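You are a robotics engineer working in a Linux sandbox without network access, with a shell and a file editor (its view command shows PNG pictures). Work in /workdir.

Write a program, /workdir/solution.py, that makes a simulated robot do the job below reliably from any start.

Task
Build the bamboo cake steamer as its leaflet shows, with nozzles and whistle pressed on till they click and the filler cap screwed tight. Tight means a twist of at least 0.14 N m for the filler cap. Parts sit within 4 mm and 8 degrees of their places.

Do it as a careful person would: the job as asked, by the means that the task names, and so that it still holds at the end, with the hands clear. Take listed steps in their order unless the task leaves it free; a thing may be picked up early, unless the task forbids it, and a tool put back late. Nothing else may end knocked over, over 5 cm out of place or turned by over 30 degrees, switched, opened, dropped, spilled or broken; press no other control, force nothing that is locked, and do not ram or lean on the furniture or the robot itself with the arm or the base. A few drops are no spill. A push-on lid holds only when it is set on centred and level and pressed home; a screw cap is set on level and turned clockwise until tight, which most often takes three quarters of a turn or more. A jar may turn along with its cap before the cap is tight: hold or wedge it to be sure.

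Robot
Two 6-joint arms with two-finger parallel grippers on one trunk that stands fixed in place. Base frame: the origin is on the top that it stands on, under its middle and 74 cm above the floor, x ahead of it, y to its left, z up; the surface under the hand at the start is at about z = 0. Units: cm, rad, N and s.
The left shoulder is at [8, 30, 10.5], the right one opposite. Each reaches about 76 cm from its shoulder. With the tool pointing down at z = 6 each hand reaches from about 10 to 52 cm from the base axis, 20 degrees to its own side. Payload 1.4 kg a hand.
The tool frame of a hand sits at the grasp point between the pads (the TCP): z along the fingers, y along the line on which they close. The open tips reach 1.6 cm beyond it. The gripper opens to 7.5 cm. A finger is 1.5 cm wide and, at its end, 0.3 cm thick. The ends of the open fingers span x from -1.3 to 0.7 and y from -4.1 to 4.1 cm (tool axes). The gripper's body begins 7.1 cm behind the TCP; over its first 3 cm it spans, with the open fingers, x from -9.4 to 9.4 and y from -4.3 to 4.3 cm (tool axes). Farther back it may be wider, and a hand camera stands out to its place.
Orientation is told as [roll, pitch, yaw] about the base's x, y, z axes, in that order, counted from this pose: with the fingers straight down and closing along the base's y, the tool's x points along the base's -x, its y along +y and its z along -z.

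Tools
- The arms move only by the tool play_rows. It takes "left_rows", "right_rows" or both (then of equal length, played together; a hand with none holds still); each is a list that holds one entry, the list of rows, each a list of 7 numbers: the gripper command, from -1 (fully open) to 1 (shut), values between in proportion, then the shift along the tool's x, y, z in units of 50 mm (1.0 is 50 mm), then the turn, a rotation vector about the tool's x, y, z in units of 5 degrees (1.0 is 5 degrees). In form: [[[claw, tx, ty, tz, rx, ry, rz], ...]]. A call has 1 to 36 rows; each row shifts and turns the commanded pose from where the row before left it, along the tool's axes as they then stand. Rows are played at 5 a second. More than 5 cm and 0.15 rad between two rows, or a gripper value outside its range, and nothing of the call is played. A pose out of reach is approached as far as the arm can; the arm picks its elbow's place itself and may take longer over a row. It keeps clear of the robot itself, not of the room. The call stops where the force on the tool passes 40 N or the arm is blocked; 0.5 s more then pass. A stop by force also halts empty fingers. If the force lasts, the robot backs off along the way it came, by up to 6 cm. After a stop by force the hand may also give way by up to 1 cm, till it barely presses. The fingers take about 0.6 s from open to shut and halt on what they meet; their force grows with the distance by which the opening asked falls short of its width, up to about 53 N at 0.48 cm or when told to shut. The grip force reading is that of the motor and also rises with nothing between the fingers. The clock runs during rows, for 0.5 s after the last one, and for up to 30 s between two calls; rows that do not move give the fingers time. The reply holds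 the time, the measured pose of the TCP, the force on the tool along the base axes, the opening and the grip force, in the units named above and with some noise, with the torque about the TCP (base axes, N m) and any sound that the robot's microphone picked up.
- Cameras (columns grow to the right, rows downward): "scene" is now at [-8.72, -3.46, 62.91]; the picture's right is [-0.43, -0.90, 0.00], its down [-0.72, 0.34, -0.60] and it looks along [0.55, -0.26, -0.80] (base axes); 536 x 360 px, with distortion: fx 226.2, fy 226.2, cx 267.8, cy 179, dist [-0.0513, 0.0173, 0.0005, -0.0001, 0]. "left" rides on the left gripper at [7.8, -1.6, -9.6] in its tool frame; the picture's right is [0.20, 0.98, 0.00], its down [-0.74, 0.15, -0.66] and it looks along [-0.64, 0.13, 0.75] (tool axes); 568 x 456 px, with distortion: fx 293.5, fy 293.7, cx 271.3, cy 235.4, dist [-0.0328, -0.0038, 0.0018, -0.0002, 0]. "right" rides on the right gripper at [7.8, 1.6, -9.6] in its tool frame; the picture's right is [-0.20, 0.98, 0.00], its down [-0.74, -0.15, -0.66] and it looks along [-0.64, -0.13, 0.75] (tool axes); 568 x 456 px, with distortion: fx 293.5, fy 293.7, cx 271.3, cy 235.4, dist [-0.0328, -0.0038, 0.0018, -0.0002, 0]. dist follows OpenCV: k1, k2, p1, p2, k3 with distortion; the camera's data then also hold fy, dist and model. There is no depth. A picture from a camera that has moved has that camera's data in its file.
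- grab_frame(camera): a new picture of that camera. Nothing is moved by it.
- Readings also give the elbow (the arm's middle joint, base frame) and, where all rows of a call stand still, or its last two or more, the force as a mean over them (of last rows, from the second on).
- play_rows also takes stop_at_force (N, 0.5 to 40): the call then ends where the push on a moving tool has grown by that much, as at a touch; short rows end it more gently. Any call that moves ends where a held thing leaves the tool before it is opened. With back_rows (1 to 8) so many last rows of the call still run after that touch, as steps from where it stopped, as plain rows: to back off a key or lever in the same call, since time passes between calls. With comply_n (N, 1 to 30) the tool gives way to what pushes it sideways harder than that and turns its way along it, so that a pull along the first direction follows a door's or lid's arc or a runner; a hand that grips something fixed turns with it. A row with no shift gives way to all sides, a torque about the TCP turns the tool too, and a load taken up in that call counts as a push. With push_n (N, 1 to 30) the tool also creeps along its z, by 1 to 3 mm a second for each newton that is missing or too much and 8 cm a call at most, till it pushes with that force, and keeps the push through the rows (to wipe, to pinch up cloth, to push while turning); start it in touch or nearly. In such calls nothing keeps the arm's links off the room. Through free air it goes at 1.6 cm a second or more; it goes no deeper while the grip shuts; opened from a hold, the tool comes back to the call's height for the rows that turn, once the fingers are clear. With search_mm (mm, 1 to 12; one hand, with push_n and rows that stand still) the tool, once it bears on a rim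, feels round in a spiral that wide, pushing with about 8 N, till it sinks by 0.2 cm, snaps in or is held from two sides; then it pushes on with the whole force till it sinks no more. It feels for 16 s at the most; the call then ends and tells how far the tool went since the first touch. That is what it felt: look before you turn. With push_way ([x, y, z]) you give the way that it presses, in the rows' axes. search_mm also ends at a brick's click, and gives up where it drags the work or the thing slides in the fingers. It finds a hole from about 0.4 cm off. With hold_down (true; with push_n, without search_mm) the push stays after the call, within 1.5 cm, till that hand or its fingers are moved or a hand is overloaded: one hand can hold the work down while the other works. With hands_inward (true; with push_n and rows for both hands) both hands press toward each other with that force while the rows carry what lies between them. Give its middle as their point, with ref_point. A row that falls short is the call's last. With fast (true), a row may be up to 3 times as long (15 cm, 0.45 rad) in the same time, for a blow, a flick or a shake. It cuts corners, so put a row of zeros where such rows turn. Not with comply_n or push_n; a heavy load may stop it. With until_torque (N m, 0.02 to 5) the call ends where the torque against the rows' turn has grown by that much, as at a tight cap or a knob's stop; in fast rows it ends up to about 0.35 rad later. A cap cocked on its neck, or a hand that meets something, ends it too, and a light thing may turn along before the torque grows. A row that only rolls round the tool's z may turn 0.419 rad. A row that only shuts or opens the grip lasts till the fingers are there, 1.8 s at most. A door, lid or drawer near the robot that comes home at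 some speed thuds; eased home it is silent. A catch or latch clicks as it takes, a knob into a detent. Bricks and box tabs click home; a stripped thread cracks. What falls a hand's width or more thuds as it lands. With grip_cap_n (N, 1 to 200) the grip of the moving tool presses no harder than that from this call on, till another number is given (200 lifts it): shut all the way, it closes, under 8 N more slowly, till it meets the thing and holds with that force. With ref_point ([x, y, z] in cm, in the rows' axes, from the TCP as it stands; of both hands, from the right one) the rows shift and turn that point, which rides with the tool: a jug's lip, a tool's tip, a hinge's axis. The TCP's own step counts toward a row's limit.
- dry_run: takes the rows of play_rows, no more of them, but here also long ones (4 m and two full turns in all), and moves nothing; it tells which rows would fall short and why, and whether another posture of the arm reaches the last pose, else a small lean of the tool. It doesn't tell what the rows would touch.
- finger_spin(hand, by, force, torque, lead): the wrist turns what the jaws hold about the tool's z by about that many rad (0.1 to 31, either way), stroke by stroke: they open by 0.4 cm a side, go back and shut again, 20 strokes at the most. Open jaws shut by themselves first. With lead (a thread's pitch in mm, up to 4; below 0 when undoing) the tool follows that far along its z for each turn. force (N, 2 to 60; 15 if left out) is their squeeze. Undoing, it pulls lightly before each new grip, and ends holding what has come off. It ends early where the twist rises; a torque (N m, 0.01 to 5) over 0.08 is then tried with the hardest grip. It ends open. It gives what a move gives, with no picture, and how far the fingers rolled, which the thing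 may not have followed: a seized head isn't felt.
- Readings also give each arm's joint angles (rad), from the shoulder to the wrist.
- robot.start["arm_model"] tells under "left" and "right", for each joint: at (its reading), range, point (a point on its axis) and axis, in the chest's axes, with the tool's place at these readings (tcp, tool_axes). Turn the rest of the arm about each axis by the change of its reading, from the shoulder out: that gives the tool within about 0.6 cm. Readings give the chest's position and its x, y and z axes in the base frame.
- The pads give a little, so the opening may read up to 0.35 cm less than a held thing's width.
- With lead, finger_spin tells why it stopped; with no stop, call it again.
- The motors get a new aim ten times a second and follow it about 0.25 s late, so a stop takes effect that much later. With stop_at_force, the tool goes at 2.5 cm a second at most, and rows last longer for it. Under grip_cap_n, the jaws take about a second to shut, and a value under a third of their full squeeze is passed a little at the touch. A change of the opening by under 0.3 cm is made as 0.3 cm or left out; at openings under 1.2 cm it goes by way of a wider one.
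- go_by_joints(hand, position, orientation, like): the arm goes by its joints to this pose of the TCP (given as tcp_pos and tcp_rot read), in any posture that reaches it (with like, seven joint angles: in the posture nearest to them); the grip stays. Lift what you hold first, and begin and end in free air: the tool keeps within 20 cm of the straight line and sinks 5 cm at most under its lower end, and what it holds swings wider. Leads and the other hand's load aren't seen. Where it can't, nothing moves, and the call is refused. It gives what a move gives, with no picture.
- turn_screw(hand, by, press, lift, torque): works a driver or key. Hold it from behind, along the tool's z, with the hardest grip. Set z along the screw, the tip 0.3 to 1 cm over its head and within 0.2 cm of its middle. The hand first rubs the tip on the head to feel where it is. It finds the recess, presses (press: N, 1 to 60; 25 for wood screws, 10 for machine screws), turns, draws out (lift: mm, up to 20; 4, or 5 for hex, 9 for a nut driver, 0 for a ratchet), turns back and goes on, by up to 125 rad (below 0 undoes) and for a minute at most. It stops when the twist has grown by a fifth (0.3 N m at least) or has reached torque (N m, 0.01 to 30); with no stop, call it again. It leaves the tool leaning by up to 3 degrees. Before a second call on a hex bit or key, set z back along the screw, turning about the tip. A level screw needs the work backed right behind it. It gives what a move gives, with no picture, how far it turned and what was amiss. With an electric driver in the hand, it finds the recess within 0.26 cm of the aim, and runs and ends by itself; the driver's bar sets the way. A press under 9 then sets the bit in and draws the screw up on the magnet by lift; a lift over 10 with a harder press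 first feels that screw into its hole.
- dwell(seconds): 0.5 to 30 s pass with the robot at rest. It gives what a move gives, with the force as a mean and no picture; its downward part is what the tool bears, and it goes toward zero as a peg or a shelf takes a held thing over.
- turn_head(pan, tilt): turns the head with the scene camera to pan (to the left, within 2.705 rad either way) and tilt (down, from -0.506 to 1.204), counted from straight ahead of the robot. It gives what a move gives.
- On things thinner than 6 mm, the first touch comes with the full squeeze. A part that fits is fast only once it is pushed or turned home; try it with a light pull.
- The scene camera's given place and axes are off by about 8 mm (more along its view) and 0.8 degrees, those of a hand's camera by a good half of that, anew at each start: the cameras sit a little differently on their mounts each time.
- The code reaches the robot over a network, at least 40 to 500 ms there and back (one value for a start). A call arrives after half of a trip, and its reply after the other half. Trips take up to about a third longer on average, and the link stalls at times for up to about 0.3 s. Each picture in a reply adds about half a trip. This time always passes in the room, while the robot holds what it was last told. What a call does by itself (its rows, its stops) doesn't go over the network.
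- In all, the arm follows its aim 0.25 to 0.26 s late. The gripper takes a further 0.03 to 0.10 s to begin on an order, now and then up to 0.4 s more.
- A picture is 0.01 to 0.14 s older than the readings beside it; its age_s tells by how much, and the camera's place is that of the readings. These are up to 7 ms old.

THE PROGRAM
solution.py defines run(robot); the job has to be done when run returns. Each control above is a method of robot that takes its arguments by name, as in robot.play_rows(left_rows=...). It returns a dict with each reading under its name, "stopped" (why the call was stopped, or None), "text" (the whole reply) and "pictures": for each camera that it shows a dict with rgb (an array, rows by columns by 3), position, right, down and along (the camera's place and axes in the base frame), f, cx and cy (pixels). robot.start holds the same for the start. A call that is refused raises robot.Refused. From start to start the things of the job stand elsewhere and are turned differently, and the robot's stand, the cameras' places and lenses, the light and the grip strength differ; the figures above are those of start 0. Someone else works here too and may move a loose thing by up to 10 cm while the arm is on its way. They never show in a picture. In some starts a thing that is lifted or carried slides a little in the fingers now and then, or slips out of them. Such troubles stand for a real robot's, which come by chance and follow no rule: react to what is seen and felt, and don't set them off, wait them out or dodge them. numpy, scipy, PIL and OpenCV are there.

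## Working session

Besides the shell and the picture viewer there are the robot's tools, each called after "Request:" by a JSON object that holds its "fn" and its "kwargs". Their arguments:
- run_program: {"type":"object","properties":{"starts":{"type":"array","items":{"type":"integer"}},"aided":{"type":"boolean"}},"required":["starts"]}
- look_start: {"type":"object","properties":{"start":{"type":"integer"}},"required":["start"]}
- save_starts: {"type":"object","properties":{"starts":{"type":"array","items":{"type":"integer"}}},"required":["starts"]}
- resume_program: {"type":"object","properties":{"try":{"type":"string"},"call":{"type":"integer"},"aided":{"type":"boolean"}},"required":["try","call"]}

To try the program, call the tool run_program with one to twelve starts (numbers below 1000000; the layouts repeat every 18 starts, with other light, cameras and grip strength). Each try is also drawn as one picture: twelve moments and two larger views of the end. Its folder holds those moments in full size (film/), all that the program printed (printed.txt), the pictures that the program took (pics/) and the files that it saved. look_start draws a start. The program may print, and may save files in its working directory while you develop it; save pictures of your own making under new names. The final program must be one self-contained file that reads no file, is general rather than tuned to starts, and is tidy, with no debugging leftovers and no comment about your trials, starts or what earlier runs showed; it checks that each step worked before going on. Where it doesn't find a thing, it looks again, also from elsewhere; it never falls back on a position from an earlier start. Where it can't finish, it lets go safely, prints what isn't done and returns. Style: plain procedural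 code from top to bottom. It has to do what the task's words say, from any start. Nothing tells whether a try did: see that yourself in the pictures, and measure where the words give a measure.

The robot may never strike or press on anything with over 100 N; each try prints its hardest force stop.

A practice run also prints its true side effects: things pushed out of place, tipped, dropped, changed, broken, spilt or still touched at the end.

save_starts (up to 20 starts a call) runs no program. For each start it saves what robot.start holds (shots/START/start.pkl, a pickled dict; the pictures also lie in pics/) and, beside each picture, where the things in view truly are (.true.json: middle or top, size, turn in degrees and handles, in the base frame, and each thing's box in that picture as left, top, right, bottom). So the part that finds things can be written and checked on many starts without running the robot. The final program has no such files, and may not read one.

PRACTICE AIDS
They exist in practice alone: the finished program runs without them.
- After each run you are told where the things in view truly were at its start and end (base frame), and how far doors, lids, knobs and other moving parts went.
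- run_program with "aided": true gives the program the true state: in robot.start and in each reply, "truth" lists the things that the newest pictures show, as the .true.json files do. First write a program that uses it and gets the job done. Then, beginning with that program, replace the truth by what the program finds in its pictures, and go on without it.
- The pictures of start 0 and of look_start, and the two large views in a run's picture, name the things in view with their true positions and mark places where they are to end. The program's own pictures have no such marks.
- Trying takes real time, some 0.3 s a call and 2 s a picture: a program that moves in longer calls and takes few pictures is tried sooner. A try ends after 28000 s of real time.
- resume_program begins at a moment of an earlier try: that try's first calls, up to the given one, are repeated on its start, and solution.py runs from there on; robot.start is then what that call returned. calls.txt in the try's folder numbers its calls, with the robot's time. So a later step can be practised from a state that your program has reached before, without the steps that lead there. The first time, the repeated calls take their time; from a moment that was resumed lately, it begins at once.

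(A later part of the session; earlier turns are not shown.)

```bash
cd /workdir && cat src/d_vision.py src/e_search.py
```

```text
# ---------------------------------------------------------------- fitting shapes to pictures

# Colours as log(red / green) and log(blue / green), and by how much each of the two may be off.
TINTS = {
    "bench": (-0.2, -0.1, 0.08, 0.08), "cream": (0.03, -0.12, 0.07, 0.07), "blue": (-0.46, 0.46, 0.3, 0.27),
    "boiler": (-0.02, 0.035, 0.1, 0.08), "deck": (0.48, -0.47, 0.17, 0.2), "cap": (1.05, -0.13, 0.4, 0.2),
    "whistle": (-0.01, -0.01, 0.09, 0.07), "nozzle": (0.24, -1.0, 0.2, 0.45), "rod": (0.28, -0.35, 0.11, 0.13),
    "cup": (-0.02, 0.035, 0.1, 0.07), "tube": (0.12, -0.46, 0.11, 0.18), "stopper": (-0.6, -0.63, 0.3, 0.28),
}


def tints(image):
    """Each pixel's colour, freed of the camera's cast by the green of the bench."""
    light = np.log(image + 4)
    tint = light[..., ::2] - light[..., 1:2]
    for _ in range(2):
        cast = (tint[::4, ::4] - np.float32(TINTS["bench"][:2])).reshape(-1, 2)
        green = length(cast) < 0.1
        if green.mean() > 0.04:
            tint -= np.median(cast[green], 0)
    return tint


def stain(view, *names):
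    """A picture that is 1 where the view has one of the named colours."""
    return np.any([length((view.tint - TINTS[name][:2]) / TINTS[name][2:]) < 1 for name in names], 0).astype(np.float32)


def make_view(job, name, picture):
    """A picture with its lens, and the direction of the edge at each pixel (as a doubled angle)."""
    if name in HANDS:
        arm = job.arms[name]
        take_reading(job, arm, camera_reading(picture) @ inverse(arm.mount))
    else:
        job.head.pose = camera_reading(picture)
    image = cv2.GaussianBlur(np.asarray(picture["rgb"], np.float32), (0, 0), 0.6)
    even = cv2.GaussianBlur(20 * np.sqrt(image + 8), (0, 0), 1.1 if name in HANDS else 0.5)
    across, down = cv2.Sobel(even, -1, 1, 0) / 8, cv2.Sobel(even, -1, 0, 1) / 8
    xx, yy, xy = np.sum(across**2, 2), np.sum(down**2, 2), np.sum(across * down, 2)
    lens = np.array([[picture["f"], 0, picture["cx"]], [0, picture.get("fy", picture["f"]), picture["cy"]], [0, 0, 1]])
    return Record(name=name, camera=job.cameras[name], head=job.head.pose, image=image, tint=tints(image), lens=lens,
                  distortion=np.array(picture.get("dist", np.zeros(5)), float),
                  grain=np.dstack([xx - yy, 2 * xy]) / (xx + yy + 8)[..., None])


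def project(view, points):
    camera = where(view.camera)
    local = (points - camera[:3, 3]) @ camera[:3, :3]
    x, y = np.moveaxis(np.clip(local[..., :2] / np.maximum(local[..., 2:], 0.01), -2, 2), -1, 0)
    k1, k2, p1, p2, k3 = view.distortion
    square = np.minimum(x * x + y * y, 2.5)
    scale = 1 + square * (k1 + square * (k2 + square * k3))
    bent = np.stack([x * scale + 2 * p1 * x * y + p2 * (square + 2 * x * x),
                     y * scale + 2 * p2 * x * y + p1 * (square + 2 * y * y)], -1)
    return bent * np.diag(view.lens)[:2] + view.lens[:2, 2]


def on_level(view, pixels, height):
    """The points at this height that the pixels show."""
    camera = where(view.camera)
    flat = cv2.undistortPoints(pixels[:, None].astype(float), view.lens, view.distortion)[:, 0]
    rays = np.c_[flat, np.ones(len(flat))] @ camera[:3, :3].T
    return camera[:3, 3] + rays * (height - camera[2, 3]) / np.minimum(rays[:, 2:], -1e-3)


def in_picture(view, pixels):
    return np.all((pixels > 3) & (pixels < np.array(view.image.shape[1::-1]) - 4), axis=-1)


def sample(image, pixels):
    """An image's values at a table (rows by columns by 2) of pixels."""
    return np.concatenate([cv2.remap(image, chunk.astype(np.float32), None, cv2.INTER_LINEAR)
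                           for chunk in np.array_split(pixels, len(pixels) // 8000 + 1)])


def edge_pixels(view, pose, edges):
    """The pixels of a shape's edges and the edges' normals there."""
    pixels = project(view, apply(pose, edges[:, :3]))
    along = unit(project(view, apply(pose, edges[:, :3] + 0.02 * edges[:, 3:])) - pixels)
    return pixels, along[..., ::-1] * (-1, 1)


def agreement(grain, pixels, normals):
    """From -1 to 1: how well the picture's edges at these pixels run as the normals ask."""
    found = sample(grain, pixels)
    x, y = normals[..., 0], normals[..., 1]
    return found[..., 0] * (x * x - y * y) + found[..., 1] * 2 * x * y


def nearest_edges(view, pixels, normals, reach):
    """How far along each normal the nearest clear edge lies, and a weight for it."""
    steps = np.arange(-reach - 1, reach + 1.01, 0.5)
    line = pixels[:, None] + normals[:, None] * steps[:, None]
    colours = sum(sample(view.image, line + side * normals[:, None, ::-1] * (1, -1)) for side in (-1, 0, 1)) / 3
    change, steps = length(colours[:, 2:] - colours[:, :-2]), steps[2:-2]
    before, here, after = change[:, :-2], change[:, 1:-1], change[:, 2:]
    merit = np.where((here >= before) & (here > after), np.minimum(here, 14) * np.exp(-(steps / reach) ** 2), 0)
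    best = np.arange(len(pixels)), merit.argmax(1)
    peak = 0.25 * (before - after)[best] / np.minimum((before - 2 * here + after)[best], -1e-6)
    offsets = steps[best[1]] + np.clip(peak, -0.25, 0.25)
    weights = np.clip(agreement(view.grain, (pixels + normals * offsets[:, None])[None], normals)[0], 0, 1) ** 2
    return offsets, weights * (merit[best] > 0)


def pixel_flow(view, pose, edges):
    """How each edge point's pixel moves with a small step of the pose (points by 2 by 6)."""
    pixels = project(view, apply(pose, edges[:, :3]))
    moved = [project(view, apply(nudged(pose, 1e-4 * step), edges[:, :3])) for step in np.eye(6)]
    return (np.stack(moved, -1) - pixels[..., None]) / 1e-4


def coarse_fit(view, pose, edges, covariance):
    """The step, of all that the covariance allows, with which the edges match the picture best."""
    edges = edges[::len(edges) // 120 + 1]
    pixels, normals = edge_pixels(view, pose, edges)
    root = np.linalg.cholesky(covariance)
    flow = pixel_flow(view, pose, edges) @ root
    squares, ways = np.linalg.eigh(np.einsum("nij,nik->jk", flow, flow) / len(edges))
    sizes, pitch = np.sqrt(np.maximum(squares, 1e-9)), 1.5
    while np.prod(2 * (3.3 * sizes // pitch) + 1) > 15000:
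        pitch *= 1.1
    lines = [np.arange(-(3.3 * size // pitch), 3.3 * size // pitch + 1) * pitch / size for size in sizes]
    trials = np.stack(np.meshgrid(*lines), -1).reshape(-1, 6) @ ways.T
    trials = trials[length(trials) < 3.8]
    grain = view.grain if pitch < 2.5 else cv2.GaussianBlur(view.grain, (0, 0), pitch / 2)
    moved = pixels + (trials @ flow.reshape(-1, 6).T).reshape(len(trials), -1, 2)
    merit = agreement(grain, moved, normals).mean(1) * (1 - 0.015 * np.sum(trials**2, 1))
    return root @ trials[merit.argmax()], pitch


def fine_fit(view, pose, edges, covariance, step, reach):
    """Refines a step by the nearest edges. Gives the step, and what the picture alone says of it."""
    for reach in (reach, 0.7 * reach, 2.5, 2, 2):
        trial = nudged(pose, step)
        pixels, normals = edge_pixels(view, trial, edges)
        offsets, weights = nearest_edges(view, pixels, normals, max(reach, 2))
        slope = np.einsum("ni,nij->nj", normals, pixel_flow(view, trial, edges))
        wanted = offsets + slope @ step
        for _ in range(3):
            trust = weights / (1 + ((wanted - slope @ step) / (0.4 * reach)) ** 2)
            knowledge, pull = slope.T @ (slope * trust[:, None]), slope.T @ (wanted * trust)
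            step = np.linalg.solve(knowledge + np.linalg.inv(covariance), pull)
    noise = np.linalg.inv(knowledge + np.diag([0.01] * 3 + [1.0] * 3))
    return step, noise @ pull, noise


def arm_rods(arm):
    """Rough rods round an arm, as (start, end, radius)."""
    points = apply(arm.foot.pose, arm_chain(arm.joints + arm.wrist.errors[:6])[1])
    hand = apply(where(arm.tool), np.array([[-4.4, 0, -7], [0, 0, 0], [8, 0, -10]]))
    return [(points[0], points[1], 5.5), (points[1], points[2], 5), (points[2], points[3], 6.5),
            (points[3], hand[0], 6.5), (hand[0], hand[1], 2 + arm.opening / 2), (points[4], hand[2], 2.5)]


def behind_arms(job, points, eye):
    hit = np.zeros(points.shape[:-1], bool)
    rays = unit(eye - points)
    for arm in job.arms.values():
        for start, end, radius in arm_rods(arm):
            for ball in np.linspace(start, end, int(length(end - start) / 3) + 2):
                along = np.sum((ball - points) * rays, -1)
                hit |= (along > 0) & (np.sum((ball - points) ** 2, -1) - along**2 < radius**2)
    return hit


def unhidden(job, view, points, but=None):
    """Which points are in the picture with no part of the job or of the robot before them."""
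    eye = where(view.camera)[:3, 3]
    clear = in_picture(view, project(view, points))
    screens = [(SHAPES[part.kind], where(part)) for part in job.parts if not part.lost and part is not but]
    if view.name in HANDS:
        arm = job.arms[view.name]
        screens.append((fingers_shape(arm.opening), where(arm.tool)))
    else:
        clear &= ~behind_arms(job, points, eye)
    for form, pose in screens:
        if clear.any():
            clear[clear] = ~hidden_by(form, pose, points[clear], eye)
    return clear


def facing_edges(view, form, pose):
    eye = apply(inverse(pose), where(view.camera)[:3, 3])[0]
    edges = outline(form, eye)
    return edges[~hidden_by(form, np.eye(4), edges[:, :3], eye)]


def visible_edges(job, view, part, pose):
    """The edges that a part at this pose shows in the view, and their share of its outline."""
    edges = facing_edges(view, SHAPES[part.kind], pose)
    clear = unhidden(job, view, apply(pose, edges[:, :3]), but=part)
    return edges[clear], clear.mean()


def seen_from(job, view, body):
    """A body's pose, and how that pose as seen by the view's camera follows the filter's state."""
    (pose, slope), (camera, camera_slope) = locate(job, body), locate(job, view.camera)
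    return pose, slope - lever(pose[:3, 3] - camera[:3, 3]) @ camera_slope


def model_noise(view, pose, middle, size):
    """The error that is left in a fit however many edge points it has."""
    way = apply(pose, middle)[0] - where(view.camera)[:3, 3]
    pixel = length(way) / view.lens[0, 0]
    blur = 0.012 + 0.25 * pixel
    noise = np.diag([blur**2] * 3 + [(1.5 * blur / size) ** 2] * 3)
    noise[:3, :3] += np.outer(way, way) * (0.7 * blur / size) ** 2
    to_origin = lever(-pose[:3, :3] @ middle)
    return to_origin @ noise @ to_origin.T


def match(view, pose, edges):
    pixels, normals = edge_pixels(view, pose, edges)
    return agreement(view.grain, pixels[None], normals).mean()


def measure(job, view, part, allowed=None):
    """Fits a part near where it is thought to be. None where too little of it can be seen."""
    form = SHAPES[part.kind]
    pose, slope = seen_from(job, view, part)
    edges, share = visible_edges(job, view, part, pose)
    if len(edges) < 35 or share < 0.3:
        return None
    expected = slope @ job.covariance @ slope.T
    if allowed is None:
        if np.sqrt(np.trace(expected[:2, :2])) > max(form.radius / 2, 1.5):
            return None
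        allowed = expected + np.diag(doubt(0.1, 0.1, 1.5 / form.radius, 1.5 / form.radius) ** 2)
    step, pitch = coarse_fit(view, pose, edges, allowed)
    edges, share = visible_edges(job, view, part, nudged(pose, step))
    if len(edges) < 30:
        return None
    step, offset, noise = fine_fit(view, pose, edges, allowed, step, 2 * pitch)
    noise = noise + model_noise(view, pose, UP * form.height / 2, min(form.radius, 7))
    return Record(slope=slope, offset=offset, noise=noise, share=share, pose=nudged(pose, step),
                  score=match(view, nudged(pose, step), edges),
                  surprise=offset @ np.linalg.solve(expected + noise, offset))


def measure_fingers(job, view):
    """Finds how a hand's camera sits on its mount from the fingers in its picture."""
    arm = job.arms[view.name]
    pose, slope = seen_from(job, view, arm.tool)
    edges = fingers_shape(arm.opening).edges
    allowed = slope @ job.covariance @ slope.T + np.diag(doubt(0.05, 0.05, 0.3, 0.3) ** 2)
    step, pitch = coarse_fit(view, pose, edges, allowed)
    step, offset, noise = fine_fit(view, pose, edges, allowed, step, 2 * pitch)
    found = match(view, nudged(pose, step), edges) > 0.7
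    if found:
        correct(job, slope, offset, noise + np.diag(doubt(0.05, 0.05, 0.8, 0.8) ** 2))
    return found


# ---------------------------------------------------------------- finding the parts

FLOOR_CORNER = np.array([-15, -100])
FLOOR_CELLS = np.stack(np.meshgrid(np.arange(-15.0, 70), np.arange(-100.0, 100), [0.0], indexing="ij"), -1)[:, :, 0]
LARGE = ("boiler", "deck")
GOOD_MATCH = {"boiler": 0.65, "deck": 0.48, "cap": 0.5, "whistle": 0.34, "nozzle": 0.4, "rod": 0.4, "cup": 0.47,
              "tube": 0.56, "stopper": 0.45}

# Where a part shows its colour: how far from its axis, and at which two heights.
PATCHES = {"boiler": (4.5, 8, 8), "deck": (4.5, 1, 1), "cap": (0.9, 1, 2), "whistle": (0.3, 1, 4.4),
           "nozzle": (0.35, 0.8, 2.2), "rod": (0.5, 7.3, 7.8), "cup": (1, 2.6, 3), "tube": (0.9, 2, 4),
           "stopper": (0.9, 1.4, 2)}


def patch_points(kind):
    width, low, high = PATCHES[kind]
    return np.array(list(itertools.product((-width, 0, width), (-width, 0, width), (low, high))), float)


def largest_area(cells):
    """The rectangle round the largest area of a map, which the things that stand on it may have split."""
    labels = cv2.connectedComponents(cv2.dilate(cells.astype(np.uint8), np.ones((7, 7))))[1]
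    area = np.zeros(cells.shape, np.uint8)
    if cells.any():
        points = np.argwhere(cells & (labels == np.bincount(labels[cells]).argmax()))[:, ::-1]
        cv2.fillConvexPoly(area, cv2.boxPoints(cv2.minAreaRect(np.float32(points))).round().astype(np.int32), 1)
    return area > 0


def map_floor(job):
    """Maps the bare bench, the trays and the bench's right end from the head camera's pictures."""
    seen = {names: np.zeros(FLOOR_CELLS.shape[:2], np.uint8) for names in (("bench",), ("cream",), ("blue", "deck"))}
    for view in job.overviews:
        job.head.pose = view.head
        for names, cells in seen.items():
            cells |= sample(stain(view, *names), project(view, FLOOR_CELLS)) > 0.5
    bare, cream, blue = [cv2.morphologyEx(cells, cv2.MORPH_OPEN, np.ones((3, 3))) > 0 for cells in seen.values()]
    bench = np.maximum.accumulate(bare, 0) & np.maximum.accumulate(bare[::-1], 0)[::-1]
    bench = cv2.morphologyEx(bench.astype(np.uint8), cv2.MORPH_CLOSE, np.ones((1, 15))) > 0
    cream, blue = largest_area(cream & bench), largest_area(blue & bench)
    job.floor = Record(bench=bench | cream | blue, trays=cream | blue, bare=bare & ~cream & ~blue,
                       right=FLOOR_CELLS[0, np.argmax(bare.sum(0) > 15), 1],
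                       back=np.max(FLOOR_CELLS[cream][:, 0], initial=44) + 5)


def on_map(cells, points):
    index = np.clip((points[..., :2] - FLOOR_CORNER).round(), 0, np.array(cells.shape) - 1).astype(int)
    return cells[index[..., 0], index[..., 1]]


def circle(radius, count=12, height=0.0):
    angle = np.linspace(0, 2 * np.pi, count, endpoint=False)
    return np.c_[radius * np.cos(angle), radius * np.sin(angle), 0 * angle + height]


def standing_things(job, but=()):
    """The shapes and poses of what stands on the bench."""
    return ROBOT_FEET + [(SHAPES[part.kind], where(part)) for part in job.parts
                         if not part.lost and not any(part is other for other in but)]


def likely_spots(job, view, kind):
    """Free places on the bench or a tray at which the view has the colour of this kind of part."""
    colour, floor, patch = stain(view, kind), stain(view, "bench", "cream", "blue"), patch_points(kind)
    stride = (2 if view.name in HANDS else 1) * (4 if kind in LARGE else 1)
    pixels = np.vstack([np.argwhere(colour[::stride, ::stride])[:, ::-1] * stride, (0, 0)])
    spots = on_level(view, pixels, PATCHES[kind][2] + TRAY_FLOOR / 2)
    spots = spots[np.unique(spots[:, :2] // (1.2 if kind in LARGE else 0.15), return_index=True, axis=0)[1]]
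    spots[:, 2] = TRAY_FLOOR * on_map(job.floor.trays, spots)
    ring = circle(SHAPES[kind].radius + 1.5)
    tests = [lambda: length(spots - where(view.camera)[:3, 3]) < (45 if view.name in HANDS else 130),
             lambda: abs(spots[:, 0] - 30) < 22 if kind in LARGE else on_map(job.floor.bench, spots),
             lambda: sample(floor, project(view, spots[:, None] + ring)).mean(1) > 0.25,
             lambda: sample(colour, project(view, spots[:, None] + patch)).mean(1) > 0.6,
             lambda: np.min([gap_to(*thing, spots + UP) for thing in standing_things(job)], 0) > 0.8,
             lambda: unhidden(job, view, spots + UP * PATCHES[kind][2])]
    for test in tests:
        if len(spots):
            spots = spots[test()]
    return spots


def likely_poses(job, view, kind):
    """Poses at which the view has the colour and the outline of this kind of part, the best first."""
    form, spots = SHAPES[kind], likely_spots(job, view, kind)
    grain = cv2.GaussianBlur(view.grain, (0, 0), 2) if kind in LARGE else view.grain
    tiles = spots[:, :2] // (2 * form.radius + 1) @ (1, 1000)
    found = []
    for tile in np.unique(tiles):
        group = spots[tiles == tile]
        for yaw in np.arange(0, {"boiler": 180, "deck": 360}.get(kind, 1), 7.5) * DEG:
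            edges = facing_edges(view, form, upright(group.mean(0), yaw))
            scores = agreement(grain, *edge_pixels(view, upright(group, yaw), edges[::len(edges) // 90 + 1])).mean(1)
            found.append((scores.max(), upright(group[scores.argmax()], yaw)))
    return [pose for score, pose in sorted(found, key=lambda entry: -entry[0])[:6] if score > 0.15]


def search(job, view, part):
    """Looks all over a view for a part whose place is not known."""
    form, fits = SHAPES[part.kind], []
    spread = doubt(0.8, 0.1, 0.1, 4) if part.kind in LARGE else doubt(0.2, 0.03, 0.1, 0.1)
    for pose in likely_poses(job, view, part.kind):
        put(job, part, None, pose, doubt(4, 0.03, 0.1, 10))
        fit = measure(job, view, part, np.diag(spread**2))
        if fit and fit.share > 0.55:
            fits.append((fit.score, fit, pose))
    score, fit, pose = max(fits, key=lambda entry: entry[0], default=(0, None, None))
    part.lost = score < GOOD_MATCH[part.kind] + 0.08 * (view.name in HANDS)
    part.score = score  # DEV
    part.seen = not part.lost
    if part.seen:
        put(job, part, None, pose, doubt(4, 0.03, 0.1, 10))
        correct(job, fit.slope, fit.offset, fit.noise)
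    return part.seen


def search_all(job, view):
    for kind in ("deck", "boiler", "tube", "stopper", "cap", "nozzle", "rod", "cup", "whistle"):
        for part in job.parts:
            if part.kind == kind and part.lost and not search(job, view, part):
                break


def follow(job, view, part):
    """Brings a part's pose up to date from a view. True if it is there, None if the view cannot tell."""
    fit = measure(job, view, part)
    if fit is None:
        return None
    enough = GOOD_MATCH[part.kind] - 0.03
    if view.name in HANDS and (fit.score < enough or fit.surprise > 30):
        before = job.covariance.copy()
        add_doubt(job, part, drift(part))
        again = measure(job, view, part)
        if again and again.score > max(enough, fit.score - 0.02) and again.share > 0.45:
            fit = again
        else:
            job.covariance = before
    if fit.score > enough and fit.surprise < 45:
        correct(job, fit.slope, fit.offset, fit.noise)
        part.misses = 0
        return True
    return False if fit.share > 0.6 and fit.score < enough else None


def drift(part):
    """How far a part may have slid or been nudged since it was last seen."""
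    size = max(SHAPES[part.kind].radius, 3)
    if part.parent is None:
        return doubt(0.6, 0.03, 0.3, 3)
    return doubt(0.35, 0.35, 20 / size, 3)


def look(job, name):
    """Takes a picture, follows the parts in it and searches it for the lost ones. Gives those that were seen."""
    view = make_view(job, name, job.robot.grab_frame(camera=name)["pictures"][name])
    eye = where(view.camera)[:3, 3]
    for part in job.parts:
        part.seen = None
    for part in sorted(job.parts, key=lambda part: length(where(part)[:3, 3] - eye) / SHAPES[part.kind].radius):
        distance = length(where(part)[:3, 3] - eye)
        if not part.lost and (distance < 42 or name == "scene"):
            part.seen = follow(job, view, part)
            part.misses += part.seen is False and distance < 30
            part.lost = part.misses > 1 and part.parent is None
    if name == "scene":
        job.overviews = job.overviews[:3] + [view]
        map_floor(job)
    search_all(job, view)
    return view
```

```bash
cd /workdir && cat src/f_motion.py src/g_handling.py src/h_job.py
```

```text
# ---------------------------------------------------------------- moving the arms

FULL_OPENING = 7.5
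TOO_HARD = 60


class Setback(Exception):
    """A step did not work out and has to be tried anew."""


def other_arm(job, arm):
    return job.arms["left" if arm.hand == "right" else "right"]


def note(job, reply):
    for arm in job.arms.values():
        take_reading(job, arm, tool_reading(reply, arm.hand))
        arm.opening = reply[arm.hand + "_opening"]
        arm.force = np.array(reply.get(arm.hand + "_mean force", reply[arm.hand + "_force"]))
    return reply


def play(job, arm, commands, **options):
    """Takes an arm through commanded poses, one a row, and gives the last reply."""
    rows = []
    for pose in commands:
        step = step_between(np.eye(4), inverse(arm.command) @ pose)
        rows.append([float(value) for value in (arm.claw, *step[:3] / 5, *step[3:] / (5 * DEG))])
        arm.command = pose
    for first in range(0, len(rows), 36):
        reply = note(job, job.robot.play_rows(**{arm.hand + "_rows": [rows[first:first + 36]]}, **options))
        if reply["stopped"]:
            arm.command = arm.reading
            break
    return reply


def set_opening(job, arm, opening, **options):
    arm.claw = 1 - 2 * min(opening, FULL_OPENING) / FULL_OPENING
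    return play(job, arm, [arm.command] * 3, **options)


def shift(job, arm, goal, pace=1.2, rest=1, **options):
    """Moves the tool straight to a true pose, allowing for how far it now trails its command."""
    step = step_between(arm.reading, reading_for(arm, goal))
    count = int(max(length(step[:3]) / pace, length(step[3:]) / 0.08)) + 1
    commands = [nudged(arm.command, step * (i + 1) / count) for i in range(count)]
    return play(job, arm, commands + commands[-1:] * rest, **options)


def true_joints(arm, poses):
    return arm_joints(inverse(arm.foot.pose) @ poses)


def strain(arm, poses):
    """0 for poses that the arm reaches with ease, over TOO_HARD for those that it does not reach."""
    joints, reach = true_joints(arm, poses)
    joints = joints - arm.wrist.errors[:6]
    room = np.minimum(joints - JOINT_LOW, JOINT_HIGH - joints).min(-1)
    return TOO_HARD * (np.clip((0.15 - room) / 0.12, 0, 9) ** 4 + np.clip((3 - reach) / 2.4, 0, 9) ** 4)


def hand_balls(arm, opening):
    """Balls (x, y, z, radius) that cover the fingers, the gripper and its camera."""
    finger = np.array([(0.2, 0.1, 1.1, 0.45), (-0.6, 0.1, 0.6, 0.45), (0.2, 0.2, -0.6, 0.55), (-2, 0.1, -1, 0.55),
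                       (0, 0.7, -2.8, 0.8), (-3.8, 0.2, -3, 0.7), (-0.3, 1.3, -5.2, 1.3), (-5.5, 0.6, -5.5, 1.2)])
    body = [(x, y, -8, 1.8) for x in (-0.3, -4, -7.8) for y in (-3, 0, 3)]
    body += [(-4.4, 0, -12, 4), (-4.4, 0, -16.6, 4.5), (4, arm.mount[1, 3] / 2, -13, 1.5)]
    camera = np.r_[arm.mount[:3, 3] - arm.mount[:3, 2], 2.2]
    return np.vstack([(finger + (0, opening / 2, 0, 0)) * (1, side, 1, 1) for side in (-1, 1)] + [body, camera])


def load_balls(part):
    form = SHAPES[part.kind]
    if part.kind in LARGE:
        rim = form.edges[::5, :3]
        points, radius = np.vstack([rim, rim * (1, 1, 0), rim[::2] * (0.5, 0.5, 0)]), 0.2
    else:
        points, radius = np.outer(np.linspace(0.6 * form.radius, form.height - 1, 3), UP), form.radius
    return np.c_[apply(part.pose, points), np.full(len(points), radius)]


def gap_to_rod(points, start, end):
    along = np.clip(np.sum((points - start) * (end - start), -1) / np.sum((end - start) ** 2, -1), 0, 1)
    return length(points - start - along[..., None] * (end - start))


def crowding(job, arm, poses, balls, margin, but=(), rods=()):
    """For each tool pose, how much nearer than the margin the arm comes to the things about it."""
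    links = apply(arm.foot.pose, arm_chain(true_joints(arm, poses)[0])[1])
    points = np.concatenate([apply(poses, balls[:, :3]), links[..., 2:4, :]], -2)
    radii = np.r_[balls[:, 3], 5, 4.5]
    x, y, z = np.moveaxis(points, -1, 0)
    gaps = [gap_to(form, pose, points) for form, pose in standing_things(job, but)]
    gaps += [z, y - job.floor.right - 1.5, job.floor.back + 0.3 * z - x]
    gaps += [gap_to_rod(points, start, end) - radius for start, end, radius in rods]
    gaps = [np.min(gap - radii, -1) for gap in gaps]
    own = gap_to_rod(points[..., :-2, :], links[..., 1:2, :], links[..., 2:3, :]) - 5.5
    gaps.append(np.min(own - radii[:-2], -1))
    return np.sum(np.clip(margin - np.array(gaps), 0, None) ** 2, 0)


def ways_up(arm, pose):
    """Joint angles for poses ever higher above this one, drawn in and tilted as far as the reach asks."""
    out = unit((pose[:3, 3] - arm.foot.pose[:3, 3]) * (1, 1, 0))
    ease = np.arange(12.0)
    ways = [true_joints(arm, pose)[0]]
    for height in (3, 6, 10, 14, 19):
        poses = pose_of(pose[:3, 3] + height * UP - np.outer(0.7 * ease, out),
                        turn(np.outer(4 * DEG * ease, np.cross(out, UP))) @ pose[:3, :3])
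        ways.append(true_joints(arm, poses[np.argmin(strain(arm, poses) + 0.3 * ease)])[0])
    return ways


def route(job, arm, goal):
    """Joint angles, closely spaced, along a short way to the goal that keeps clear of everything."""
    start = where(arm.tool)
    hand = hand_balls(arm, arm.opening if arm.held else FULL_OPENING)
    balls = np.vstack([hand, load_balls(arm.held)]) if arm.held else hand
    ups, downs = ways_up(arm, start), ways_up(arm, goal)

    def cost(first, last, count):
        joints = np.linspace(first, last, count, axis=-2)
        poses = arm.foot.pose @ arm_chain(joints)[0]
        steps = np.diff(poses[..., :3, 3], axis=-2)
        way = length(steps).sum(-1) + 6 * length(last - first)
        near = crowding(job, arm, poses, balls, 3, [arm.held], arm_rods(other_arm(job, arm))).mean(-1)
        low = np.sum(np.clip(11 - poses[..., 1:, 2, 3], 0, None) * length(steps[..., :2]), -1)
        return way * (1 + 2 * near) + 0.25 * low

    ups, downs = np.array(ups), np.array(downs)
    costs = cost(ups[0], ups, 7)[:, None] + cost(ups[:, None], downs, 22) + cost(downs, downs[0], 7)
    up, down = np.unravel_index(costs.argmin(), costs.shape)
    corners = [ups[0], ups[up], downs[down], downs[0]]
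    return np.vstack([np.linspace(first, last, 60) for first, last in zip(corners, corners[1:])])


def travel(job, arm, goal, opening=None, pace=3.5):
    """Moves the tool through free air to a true pose."""
    joints = route(job, arm, goal)
    poses = arm.foot.pose @ arm_chain(joints)[0]
    turns = length(turn_vector(poses[1:, :3, :3] @ np.swapaxes(poses[:-1, :3, :3], 1, 2)))
    effort = np.r_[0, np.cumsum(np.maximum(length(np.diff(poses[:, :3, 3], axis=0)), 30 * turns) / pace)]
    count = int(effort[-1]) + 3
    speeds = np.minimum(np.minimum(np.arange(count) + 1, count - np.arange(count)), 3)
    marks = np.cumsum(speeds) / speeds.sum() * effort[-1]
    joints = np.transpose([np.interp(marks, effort, angles) for angles in joints.T])
    commands = [reading_for(arm, pose) for pose in arm.foot.pose @ arm_chain(joints)[0]]
    if length(step_between(arm.command, arm.reading) * (1, 1, 1, 20, 20, 20)) > 0.5:
        arm.command = arm.reading
    if opening is not None:
        arm.claw = 1 - 2 * opening / FULL_OPENING
    reply = play(job, arm, commands + commands[-1:])
    if reply["stopped"]:
        raise Setback("the arm was stopped on its way")
    if length(arm.command[:3, 3] - arm.reading[:3, 3]) > 1.2:
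        raise Setback("the arm fell short of its goal")


def rest_pose(arm, swing):
    return pose_of(arm.foot.pose[:3, 3] + (34 * np.cos(swing), 34 * np.sin(swing), 27), tool_axes(swing, 35 * DEG))


def park(job, arm, swing=None):
    """Takes an empty hand up and away from the work."""
    if swing is None:
        swing = 80 * DEG if arm.hand == "left" else -85 * DEG if job.floor.right < -76 else 0.0
    goal = rest_pose(arm, swing)
    if length(goal[:3, 3] - where(arm.tool)[:3, 3]) > 5:
        travel(job, arm, goal, FULL_OPENING)


YAWS = np.arange(-180, 180, 10) * DEG


def heading_to(arm, point):
    way = point - arm.foot.pose[:3, 3]
    return np.arctan2(way[..., 1], way[..., 0])


def awkwardness(job, arm, poses, opening, but=(), margin=1.3, aside=0.0):
    """How badly tool poses suit the arm and the things about them; best are those turned by aside from the arm."""
    twist = wrapped(yaw_of(poses) - heading_to(arm, poses[..., :3, 3]) - aside)
    return strain(arm, poses) + twist**2 + 12 * crowding(job, arm, poses, hand_balls(arm, opening), margin, but)


def look_at(job, arm, point, aside=0.0, height=13.0, back=8.0, margin=4.0):
    """Looks at a point with a hand's camera, from as near to the wished place as the arm gets."""
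    yaws, tilts, backs, heights = [grid.ravel() for grid in np.meshgrid(
        heading_to(arm, point) + aside * np.array([0, 0.5, 1]) + [[-0.5], [0], [0.5]],
        np.array([5, 15, 25, 35]) * DEG, back + np.array([-6, 0, 6, 14, 22]), height + np.array([0, 4]))]
    headings = np.c_[np.cos(yaws), np.sin(yaws), 0 * yaws]
    poses = pose_of(point - backs[:, None] * headings + np.outer(heights, UP), tool_axes(yaws, tilts))
    sight = unit(apply(inverse(poses @ arm.mount), point)[:, 0])
    costs = awkwardness(job, arm, poses, FULL_OPENING, (), margin, aside) + 0.1 * abs(backs - back) + 0.1 * heights
    travel(job, arm, poses[np.argmin(costs + 25 * (1 - sight[:, 2]))], FULL_OPENING)
    return look(job, arm.hand)


# ---------------------------------------------------------------- handling the parts

PAD = np.array([0.0, 0.0, 0.9])
TILTS = np.arange(10, 41, 5) * DEG

# At which height a part is held, how wide it is there, and how deep it goes onto or into its seat.
HANDLING = {
    "deck": Record(height=3.1, width=2.7, depth=0.8),
    "whistle": Record(height=4.1, width=2.06, depth=0.9),
    "cap": Record(height=1.7, width=3.84, depth=1.0),
    "nozzle": Record(height=2.25, width=1.58, depth=1.1),
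    "rod": Record(height=7.4, width=2.66, depth=2.85),
    "cup": Record(height=2.3, width=4.7, depth=1.6),
    "tube": Record(height=4.9, width=3.88, depth=1.2),
    "stopper": Record(height=2.6, width=1.48, depth=1.05),
}


def open_for(kind):
    return min(HANDLING[kind].width + 2.6, FULL_OPENING)


def before(grip):
    """Where the hand stops for a last look on its way to a grip."""
    yaw = yaw_of(grip)
    return pose_of(np.stack([-2 * np.cos(yaw), -2 * np.sin(yaw), 3.8 + 0 * yaw], -1)) @ grip


def holds(kind):
    """All the ways to hold a part, as tool poses in the part's frame, by tilt and yaw."""
    axes = tool_axes(*np.meshgrid(YAWS, TILTS))
    middle = np.r_[KNOB_AT[:2] if kind == "deck" else (0, 0), HANDLING[kind].height]
    return pose_of(middle - axes @ PAD, axes)


def taking_costs(job, arm, part):
    poses = where(part) @ holds(part.kind)
    costs = sum(awkwardness(job, arm, pose, open_for(part.kind), [part]) for pose in (poses, before(poses)))
    tilts = np.arccos(-poses[..., 2, 2])
    return costs / 2 + strain(arm, raised(poses, 3)) + ((tilts - 18 * DEG) / (12 * DEG)) ** 2


def setting_costs(job, arm, kind, poses):
    """How badly these tool poses suit for setting a part down."""
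    rule = HANDLING[kind]
    return awkwardness(job, arm, poses, rule.width + 1, [arm.held]) + strain(arm, raised(poses, rule.depth + 1.8))


def check_hold(arm):
    if abs(arm.opening - HANDLING[arm.held.kind].width + 0.1) > 0.5:
        raise Setback(f"the {arm.held.kind} is not in the fingers")


def take(job, arm, part, hold):
    """Picks a part up, after a look at it from close by."""
    job.busy = arm
    park(job, other_arm(job, arm))
    travel(job, arm, before(where(part) @ hold), open_for(part.kind))
    planned = where(part)
    look(job, arm.hand)
    if not part.seen or length(where(part)[:3, 3] - planned[:3, 3]) > 1.5:
        part.lost = not part.seen
        raise Setback(f"the {part.kind} is not where it was")
    grip = where(part) @ hold
    if length(where(part)[:3, 3] - planned[:3, 3]) > 0.5:
        shift(job, arm, before(grip))
    shift(job, arm, grip)
    if length(where(arm.tool)[:3, 3] - grip[:3, 3]) > 0.15 and length(arm.force) < 6:
        shift(job, arm, grip)
    if length(where(arm.tool)[:3, 3] - grip[:3, 3]) > 0.4:
        shift(job, arm, before(grip))
        raise Setback(f"the fingers did not get round the {part.kind}")
    set_opening(job, arm, 0)
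    pose = inverse(where(arm.tool)) @ where(part)
    pose[1, 3] -= (pose @ hold)[1, 3]
    put(job, part, arm.tool, where(arm.tool) @ pose, doubt(0.1, 0.06, 1.5, 1.5))
    arm.held = part
    check_hold(arm)
    shift(job, arm, raised(where(arm.tool), 3.2))
    check_hold(arm)


def carrying(part, place, height=0.0):
    """The tool pose with which the held part is this high over a place."""
    return raised(place, height) @ inverse(part.pose)


def line_up(job, arm, seat):
    """Brings the held part to just above its seat, by pictures of both. Gives the seat, turned to suit the hand."""
    part = arm.held
    depth = HANDLING[part.kind].depth * (seat.base is not None)
    spins = upright((0, 0, 0), np.zeros(1) if part.kind in LARGE else YAWS)
    costs = setting_costs(job, arm, part.kind, carrying(part, where(seat.base) @ seat.pose @ spins))
    local = seat.pose @ spins[costs.argmin()]
    travel(job, arm, carrying(part, where(seat.base) @ local, depth + 1.8), pace=2 if part.kind in LARGE else 3)
    for _ in range(4):
        check_hold(arm)
        look(job, arm.hand)
        goal = carrying(part, where(seat.base) @ local, depth + 0.6)
        miss = step_between(where(part), goal @ part.pose)
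        if length(miss[:3]) < 0.25 and length(miss[3:]) * SHAPES[part.kind].radius < 0.25:
            return where(seat.base) @ local
        shift(job, arm, goal)
    raise Setback(f"the {part.kind} could not be lined up")


def lower(job, arm, place, depth):
    """Lowers the held part till it touches. Gives how high above its place it then is."""
    part = arm.held
    for height in (0.4, 0.3, 0.25):
        shift(job, arm, carrying(part, place, depth + height))
        if length((where(part) - place)[:2, 3]) < 0.04:
            break
    shift(job, arm, carrying(part, place, -0.5), pace=0.25, rest=0, stop_at_force=4)
    return (where(part) - place)[2, 3]


def press(job, arm, force, **options):
    """Presses straight down and eases off again."""
    down = [float(value) for value in -where(arm.tool)[2, :3]]
    reply = play(job, arm, [arm.command] * 10, push_n=force, push_way=down, **options)
    arm.command = raised(arm.reading, -max(reply[arm.hand + "_force"][2], 0) / 20)
    play(job, arm, [arm.reading] * 3)
    return reply


def let_go(job, arm, seat):
    """Opens the fingers a little, draws back and looks at the part that was set down."""
    part = arm.held
    spread = doubt(0.15, 0.15, 8 / max(SHAPES[part.kind].radius, 3), 1) if seat.base else doubt(0.2, 0.03, 0.1, 1)
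    put(job, part, seat.base, where(part) if seat.base else seat.pose, spread)
    arm.held = None
    set_opening(job, arm, HANDLING[part.kind].width + 1)
    shift(job, arm, raised(where(arm.tool), 3))
    look(job, arm.hand)


# ---------------------------------------------------------------- the job

CUP_SEAT, TUBE_SEAT, STOPPER_SEAT = 1.5, 3.4, 8.55

# The leaflet's steps after the deck, with each part's place on the deck.
STEPS = ([("whistle", WHISTLE_AT), ("cap", NECK_AT)] + [("nozzle", at) for at in STUBS_AT] + [("rod", HOLDER_AT)]
         + [(kind, at + height * UP) for kind, height in (("cup", CUP_SEAT), ("tube", TUBE_SEAT), ("stopper", STOPPER_SEAT))
            for at in STUBS_AT])

ORDER = ("deck", "whistle", "cap", "nozzle", "rod", "cup", "tube", "stopper")
HANDOVER = 8

# How far from an arm's foot each kind of part is set on the deck with ease.
EASY_REACH = {"whistle": 48, "cap": 43, "nozzle": 48, "rod": 44, "cup": 48, "tube": 46, "stopper": 42}


def nearest_arm(job, point):
    return min(job.arms.values(), key=lambda arm: length(point - arm.foot.pose[:3, 3]))


def middle_of(job, *kinds):
    return np.mean([where(part)[:3, 3] for part in job.parts if part.kind in kinds and not part.lost], 0)


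def get_bearings(job):
    """Finds the parts from above, then has each hand look at them from several sides to learn its arm's errors."""
    start = job.robot.start["pictures"]
    for hand in HANDS:
        measure_fingers(job, make_view(job, hand, start[hand]))
    job.overviews.append(make_view(job, "scene", start["scene"]))
    map_floor(job)
    for arm in job.arms.values():
        park(job, arm, arm.joints[0] if arm.hand == "left" else min(arm.joints[0], 0))
    park(job, job.arms["left"])
    park(job, job.arms["right"], 0.0)
    look(job, "scene")
    if any(part.lost for part in job.parts):
        park(job, job.arms["right"], 55 * DEG)
        look(job, "scene")
    for hand, subjects in (("left", ("deck", "boiler")), ("right", ("boiler", "stopper"))):
        arm = job.busy = job.arms[hand]
        park(job, other_arm(job, arm))
        for kind, aside in zip(np.repeat(subjects, 2), (0.0, 0.6, 0.6, -0.6)):
            point = middle_of(job, kind) + UP * PATCHES[kind][1]
            if length(point - ARM_FOOT[hand]) < 62:
                look_at(job, arm, point, aside)
        set_opening(job, arm, 2.5)
        measure_fingers(job, look(job, hand))
    map_floor(job)


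def hunt(job, part):
    """Looks for a lost part: about where it was, from above, and then at ever more places on the bench."""
    hint = part.pose[:3, 3] * (1, 1, 0) if part.pose[:3, 3].any() else middle_of(job, part.kind, "stopper")
    places = FLOOR_CELLS[5::15, 10::15].reshape(-1, 3)
    spans = np.min([length(places - foot) for foot in ARM_FOOT.values()], 0)
    places = places[on_map(job.floor.bench, places) & (spans > 12) & (spans < 58)]
    for count, point in enumerate([hint, *places[np.argsort(length(places - hint))]]):
        arm = job.busy = nearest_arm(job, point)
        park(job, other_arm(job, arm))
        look_at(job, arm, point, job.chance.uniform(-0.5, 0.5))
        if part.lost and count % 6 == 0:
            park(job, arm)
            look(job, "scene")
        if not part.lost:
            return
    raise Setback(f"a {part.kind} is nowhere to be seen")


def reach_cost(job, poses):
    """How hard the arms would find it to build on a deck at these poses, handing parts over where they must."""
    total = 0
    parts = sorted(job.parts[2:], key=lambda part: part.kind)
    for part, (kind, at) in zip(parts, sorted(STEPS, key=lambda step: step[0])):
        costs = []
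        for foot in ARM_FOOT.values():
            spans = length((apply(poses, np.array(at))[..., 0, :] - foot)[..., :2])
            fetch = np.clip((length(where(part)[:3, 3] - foot) - 50) / 4, 0, 2) * (not part.lost)
            costs.append(fetch + ((spans - np.clip(spans, 22, EASY_REACH[kind])) / 4) ** 2)
        total = total + np.min(costs, 0)
    return total


def spare_place(job, part):
    """A free, level place within the reach of both arms."""
    level = [cv2.distanceTransform(cells.astype(np.uint8), cv2.DIST_L2, 5) for cells in (job.floor.bare, job.floor.trays)]
    spots = FLOOR_CELLS[np.maximum(*level) > SHAPES[part.kind].radius + 2.5]
    spots[:, 2] = TRAY_FLOOR * on_map(job.floor.trays, spots)
    room = np.min([gap_to(*thing, spots + UP) for thing in standing_things(job, [part])], 0)
    spans = np.array([length(spots - foot) for foot in ARM_FOOT.values()])
    costs = np.sum((spans - np.clip(spans, 24, 38)) ** 2, 0) / 30 + np.clip(8 - room, 0, None) ** 2 + 9 * (spots[:, 0] < 9)
    return Record(base=None, pose=upright(spots[costs.argmin()], yaw_of(where(part))))


def plan(job, parts, seats):
    """Chooses the next part, its seat, the arm and the grip. No seat: the other arm has to take the part over."""
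    kind, arms = parts[0].kind, list(job.arms.values())
    taking = np.array([[taking_costs(job, arm, part) + part.troubles * job.chance.uniform(0, 2, len(YAWS))
                        for part in parts] for arm in arms])
    setting = np.array([[setting_costs(job, arm, kind, where(seat.base) @ seat.pose @ holds(kind)) + seat.cost
                         for seat in seats] for arm in arms])
    if kind != "deck":
        setting = setting.min(-1, keepdims=True)
    direct = taking[:, :, None] + setting[:, None]
    relayed = taking[:, :, None] + setting[::-1].min((-1, -2), keepdims=True)[:, None] + HANDOVER
    costs = np.minimum(direct, relayed) + np.reshape([arm is not job.busy for arm in arms], (2, 1, 1, 1, 1))
    table = costs.min((0, 3, 4))
    part, seat = min(zip(*linear_sum_assignment(np.minimum(table, 3 * TOO_HARD))), key=lambda pair: table[pair])
    if table[part, seat] > 2 * TOO_HARD:
        raise Setback(f"no arm gets the {kind} to its place")
    arm, tilt, yaw = np.unravel_index(costs[:, part, seat].argmin(), costs[:, part, seat].shape)
    choice = arm, part, seat, tilt, yaw
    job.cost = table[part, seat]  # DEV
    return arms[arm], parts[part], holds(kind)[tilt, yaw], seats[seat] if direct[choice] < relayed[choice] else None


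def fit(job, seats):
    loose = [part for part in job.parts if part.kind == seats[0].kind and part.seat is None]
    if all(part.lost for part in loose):
        hunt(job, loose[0])
    if seats[0].kind == "deck":
        for seat in seats:
            seat.cost = reach_cost(job, where(seat.base) @ seat.pose)
    arm, part, hold, seat = plan(job, [part for part in loose if not part.lost], seats)
    take(job, arm, part, hold)
    target = seat or spare_place(job, part)
    place = line_up(job, arm, target)
    lower(job, arm, place, HANDLING[part.kind].depth * bool(seat))
    if seat and part.kind in ("whistle", "nozzle", "deck"):
        press(job, arm, 12 if part.kind == "deck" else 28)
    let_go(job, arm, target)
    if seat:
        part.seat, seat.part = seat, part


def build(job):
    for kind in ORDER:
        for _ in range(12):
            if any(part.kind == kind and part.seat is None for part in job.parts):
                try:
                    fit(job, [seat for seat in job.seats if seat.kind == kind and seat.part is None])
                except Setback as setback:
                    print(setback)
                    if job.busy.held:
                        return


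def run(robot):
    job = new_job(robot)
    job.seats = [Record(kind="deck", base=job.boiler, pose=upright(UP * DECK_SEAT, yaw), part=None) for yaw in (0, np.pi)]
    job.seats += [Record(kind=kind, base=job.deck, pose=pose_of(at), part=None, cost=0) for kind, at in STEPS]
    get_bearings(job)
    build(job)
```

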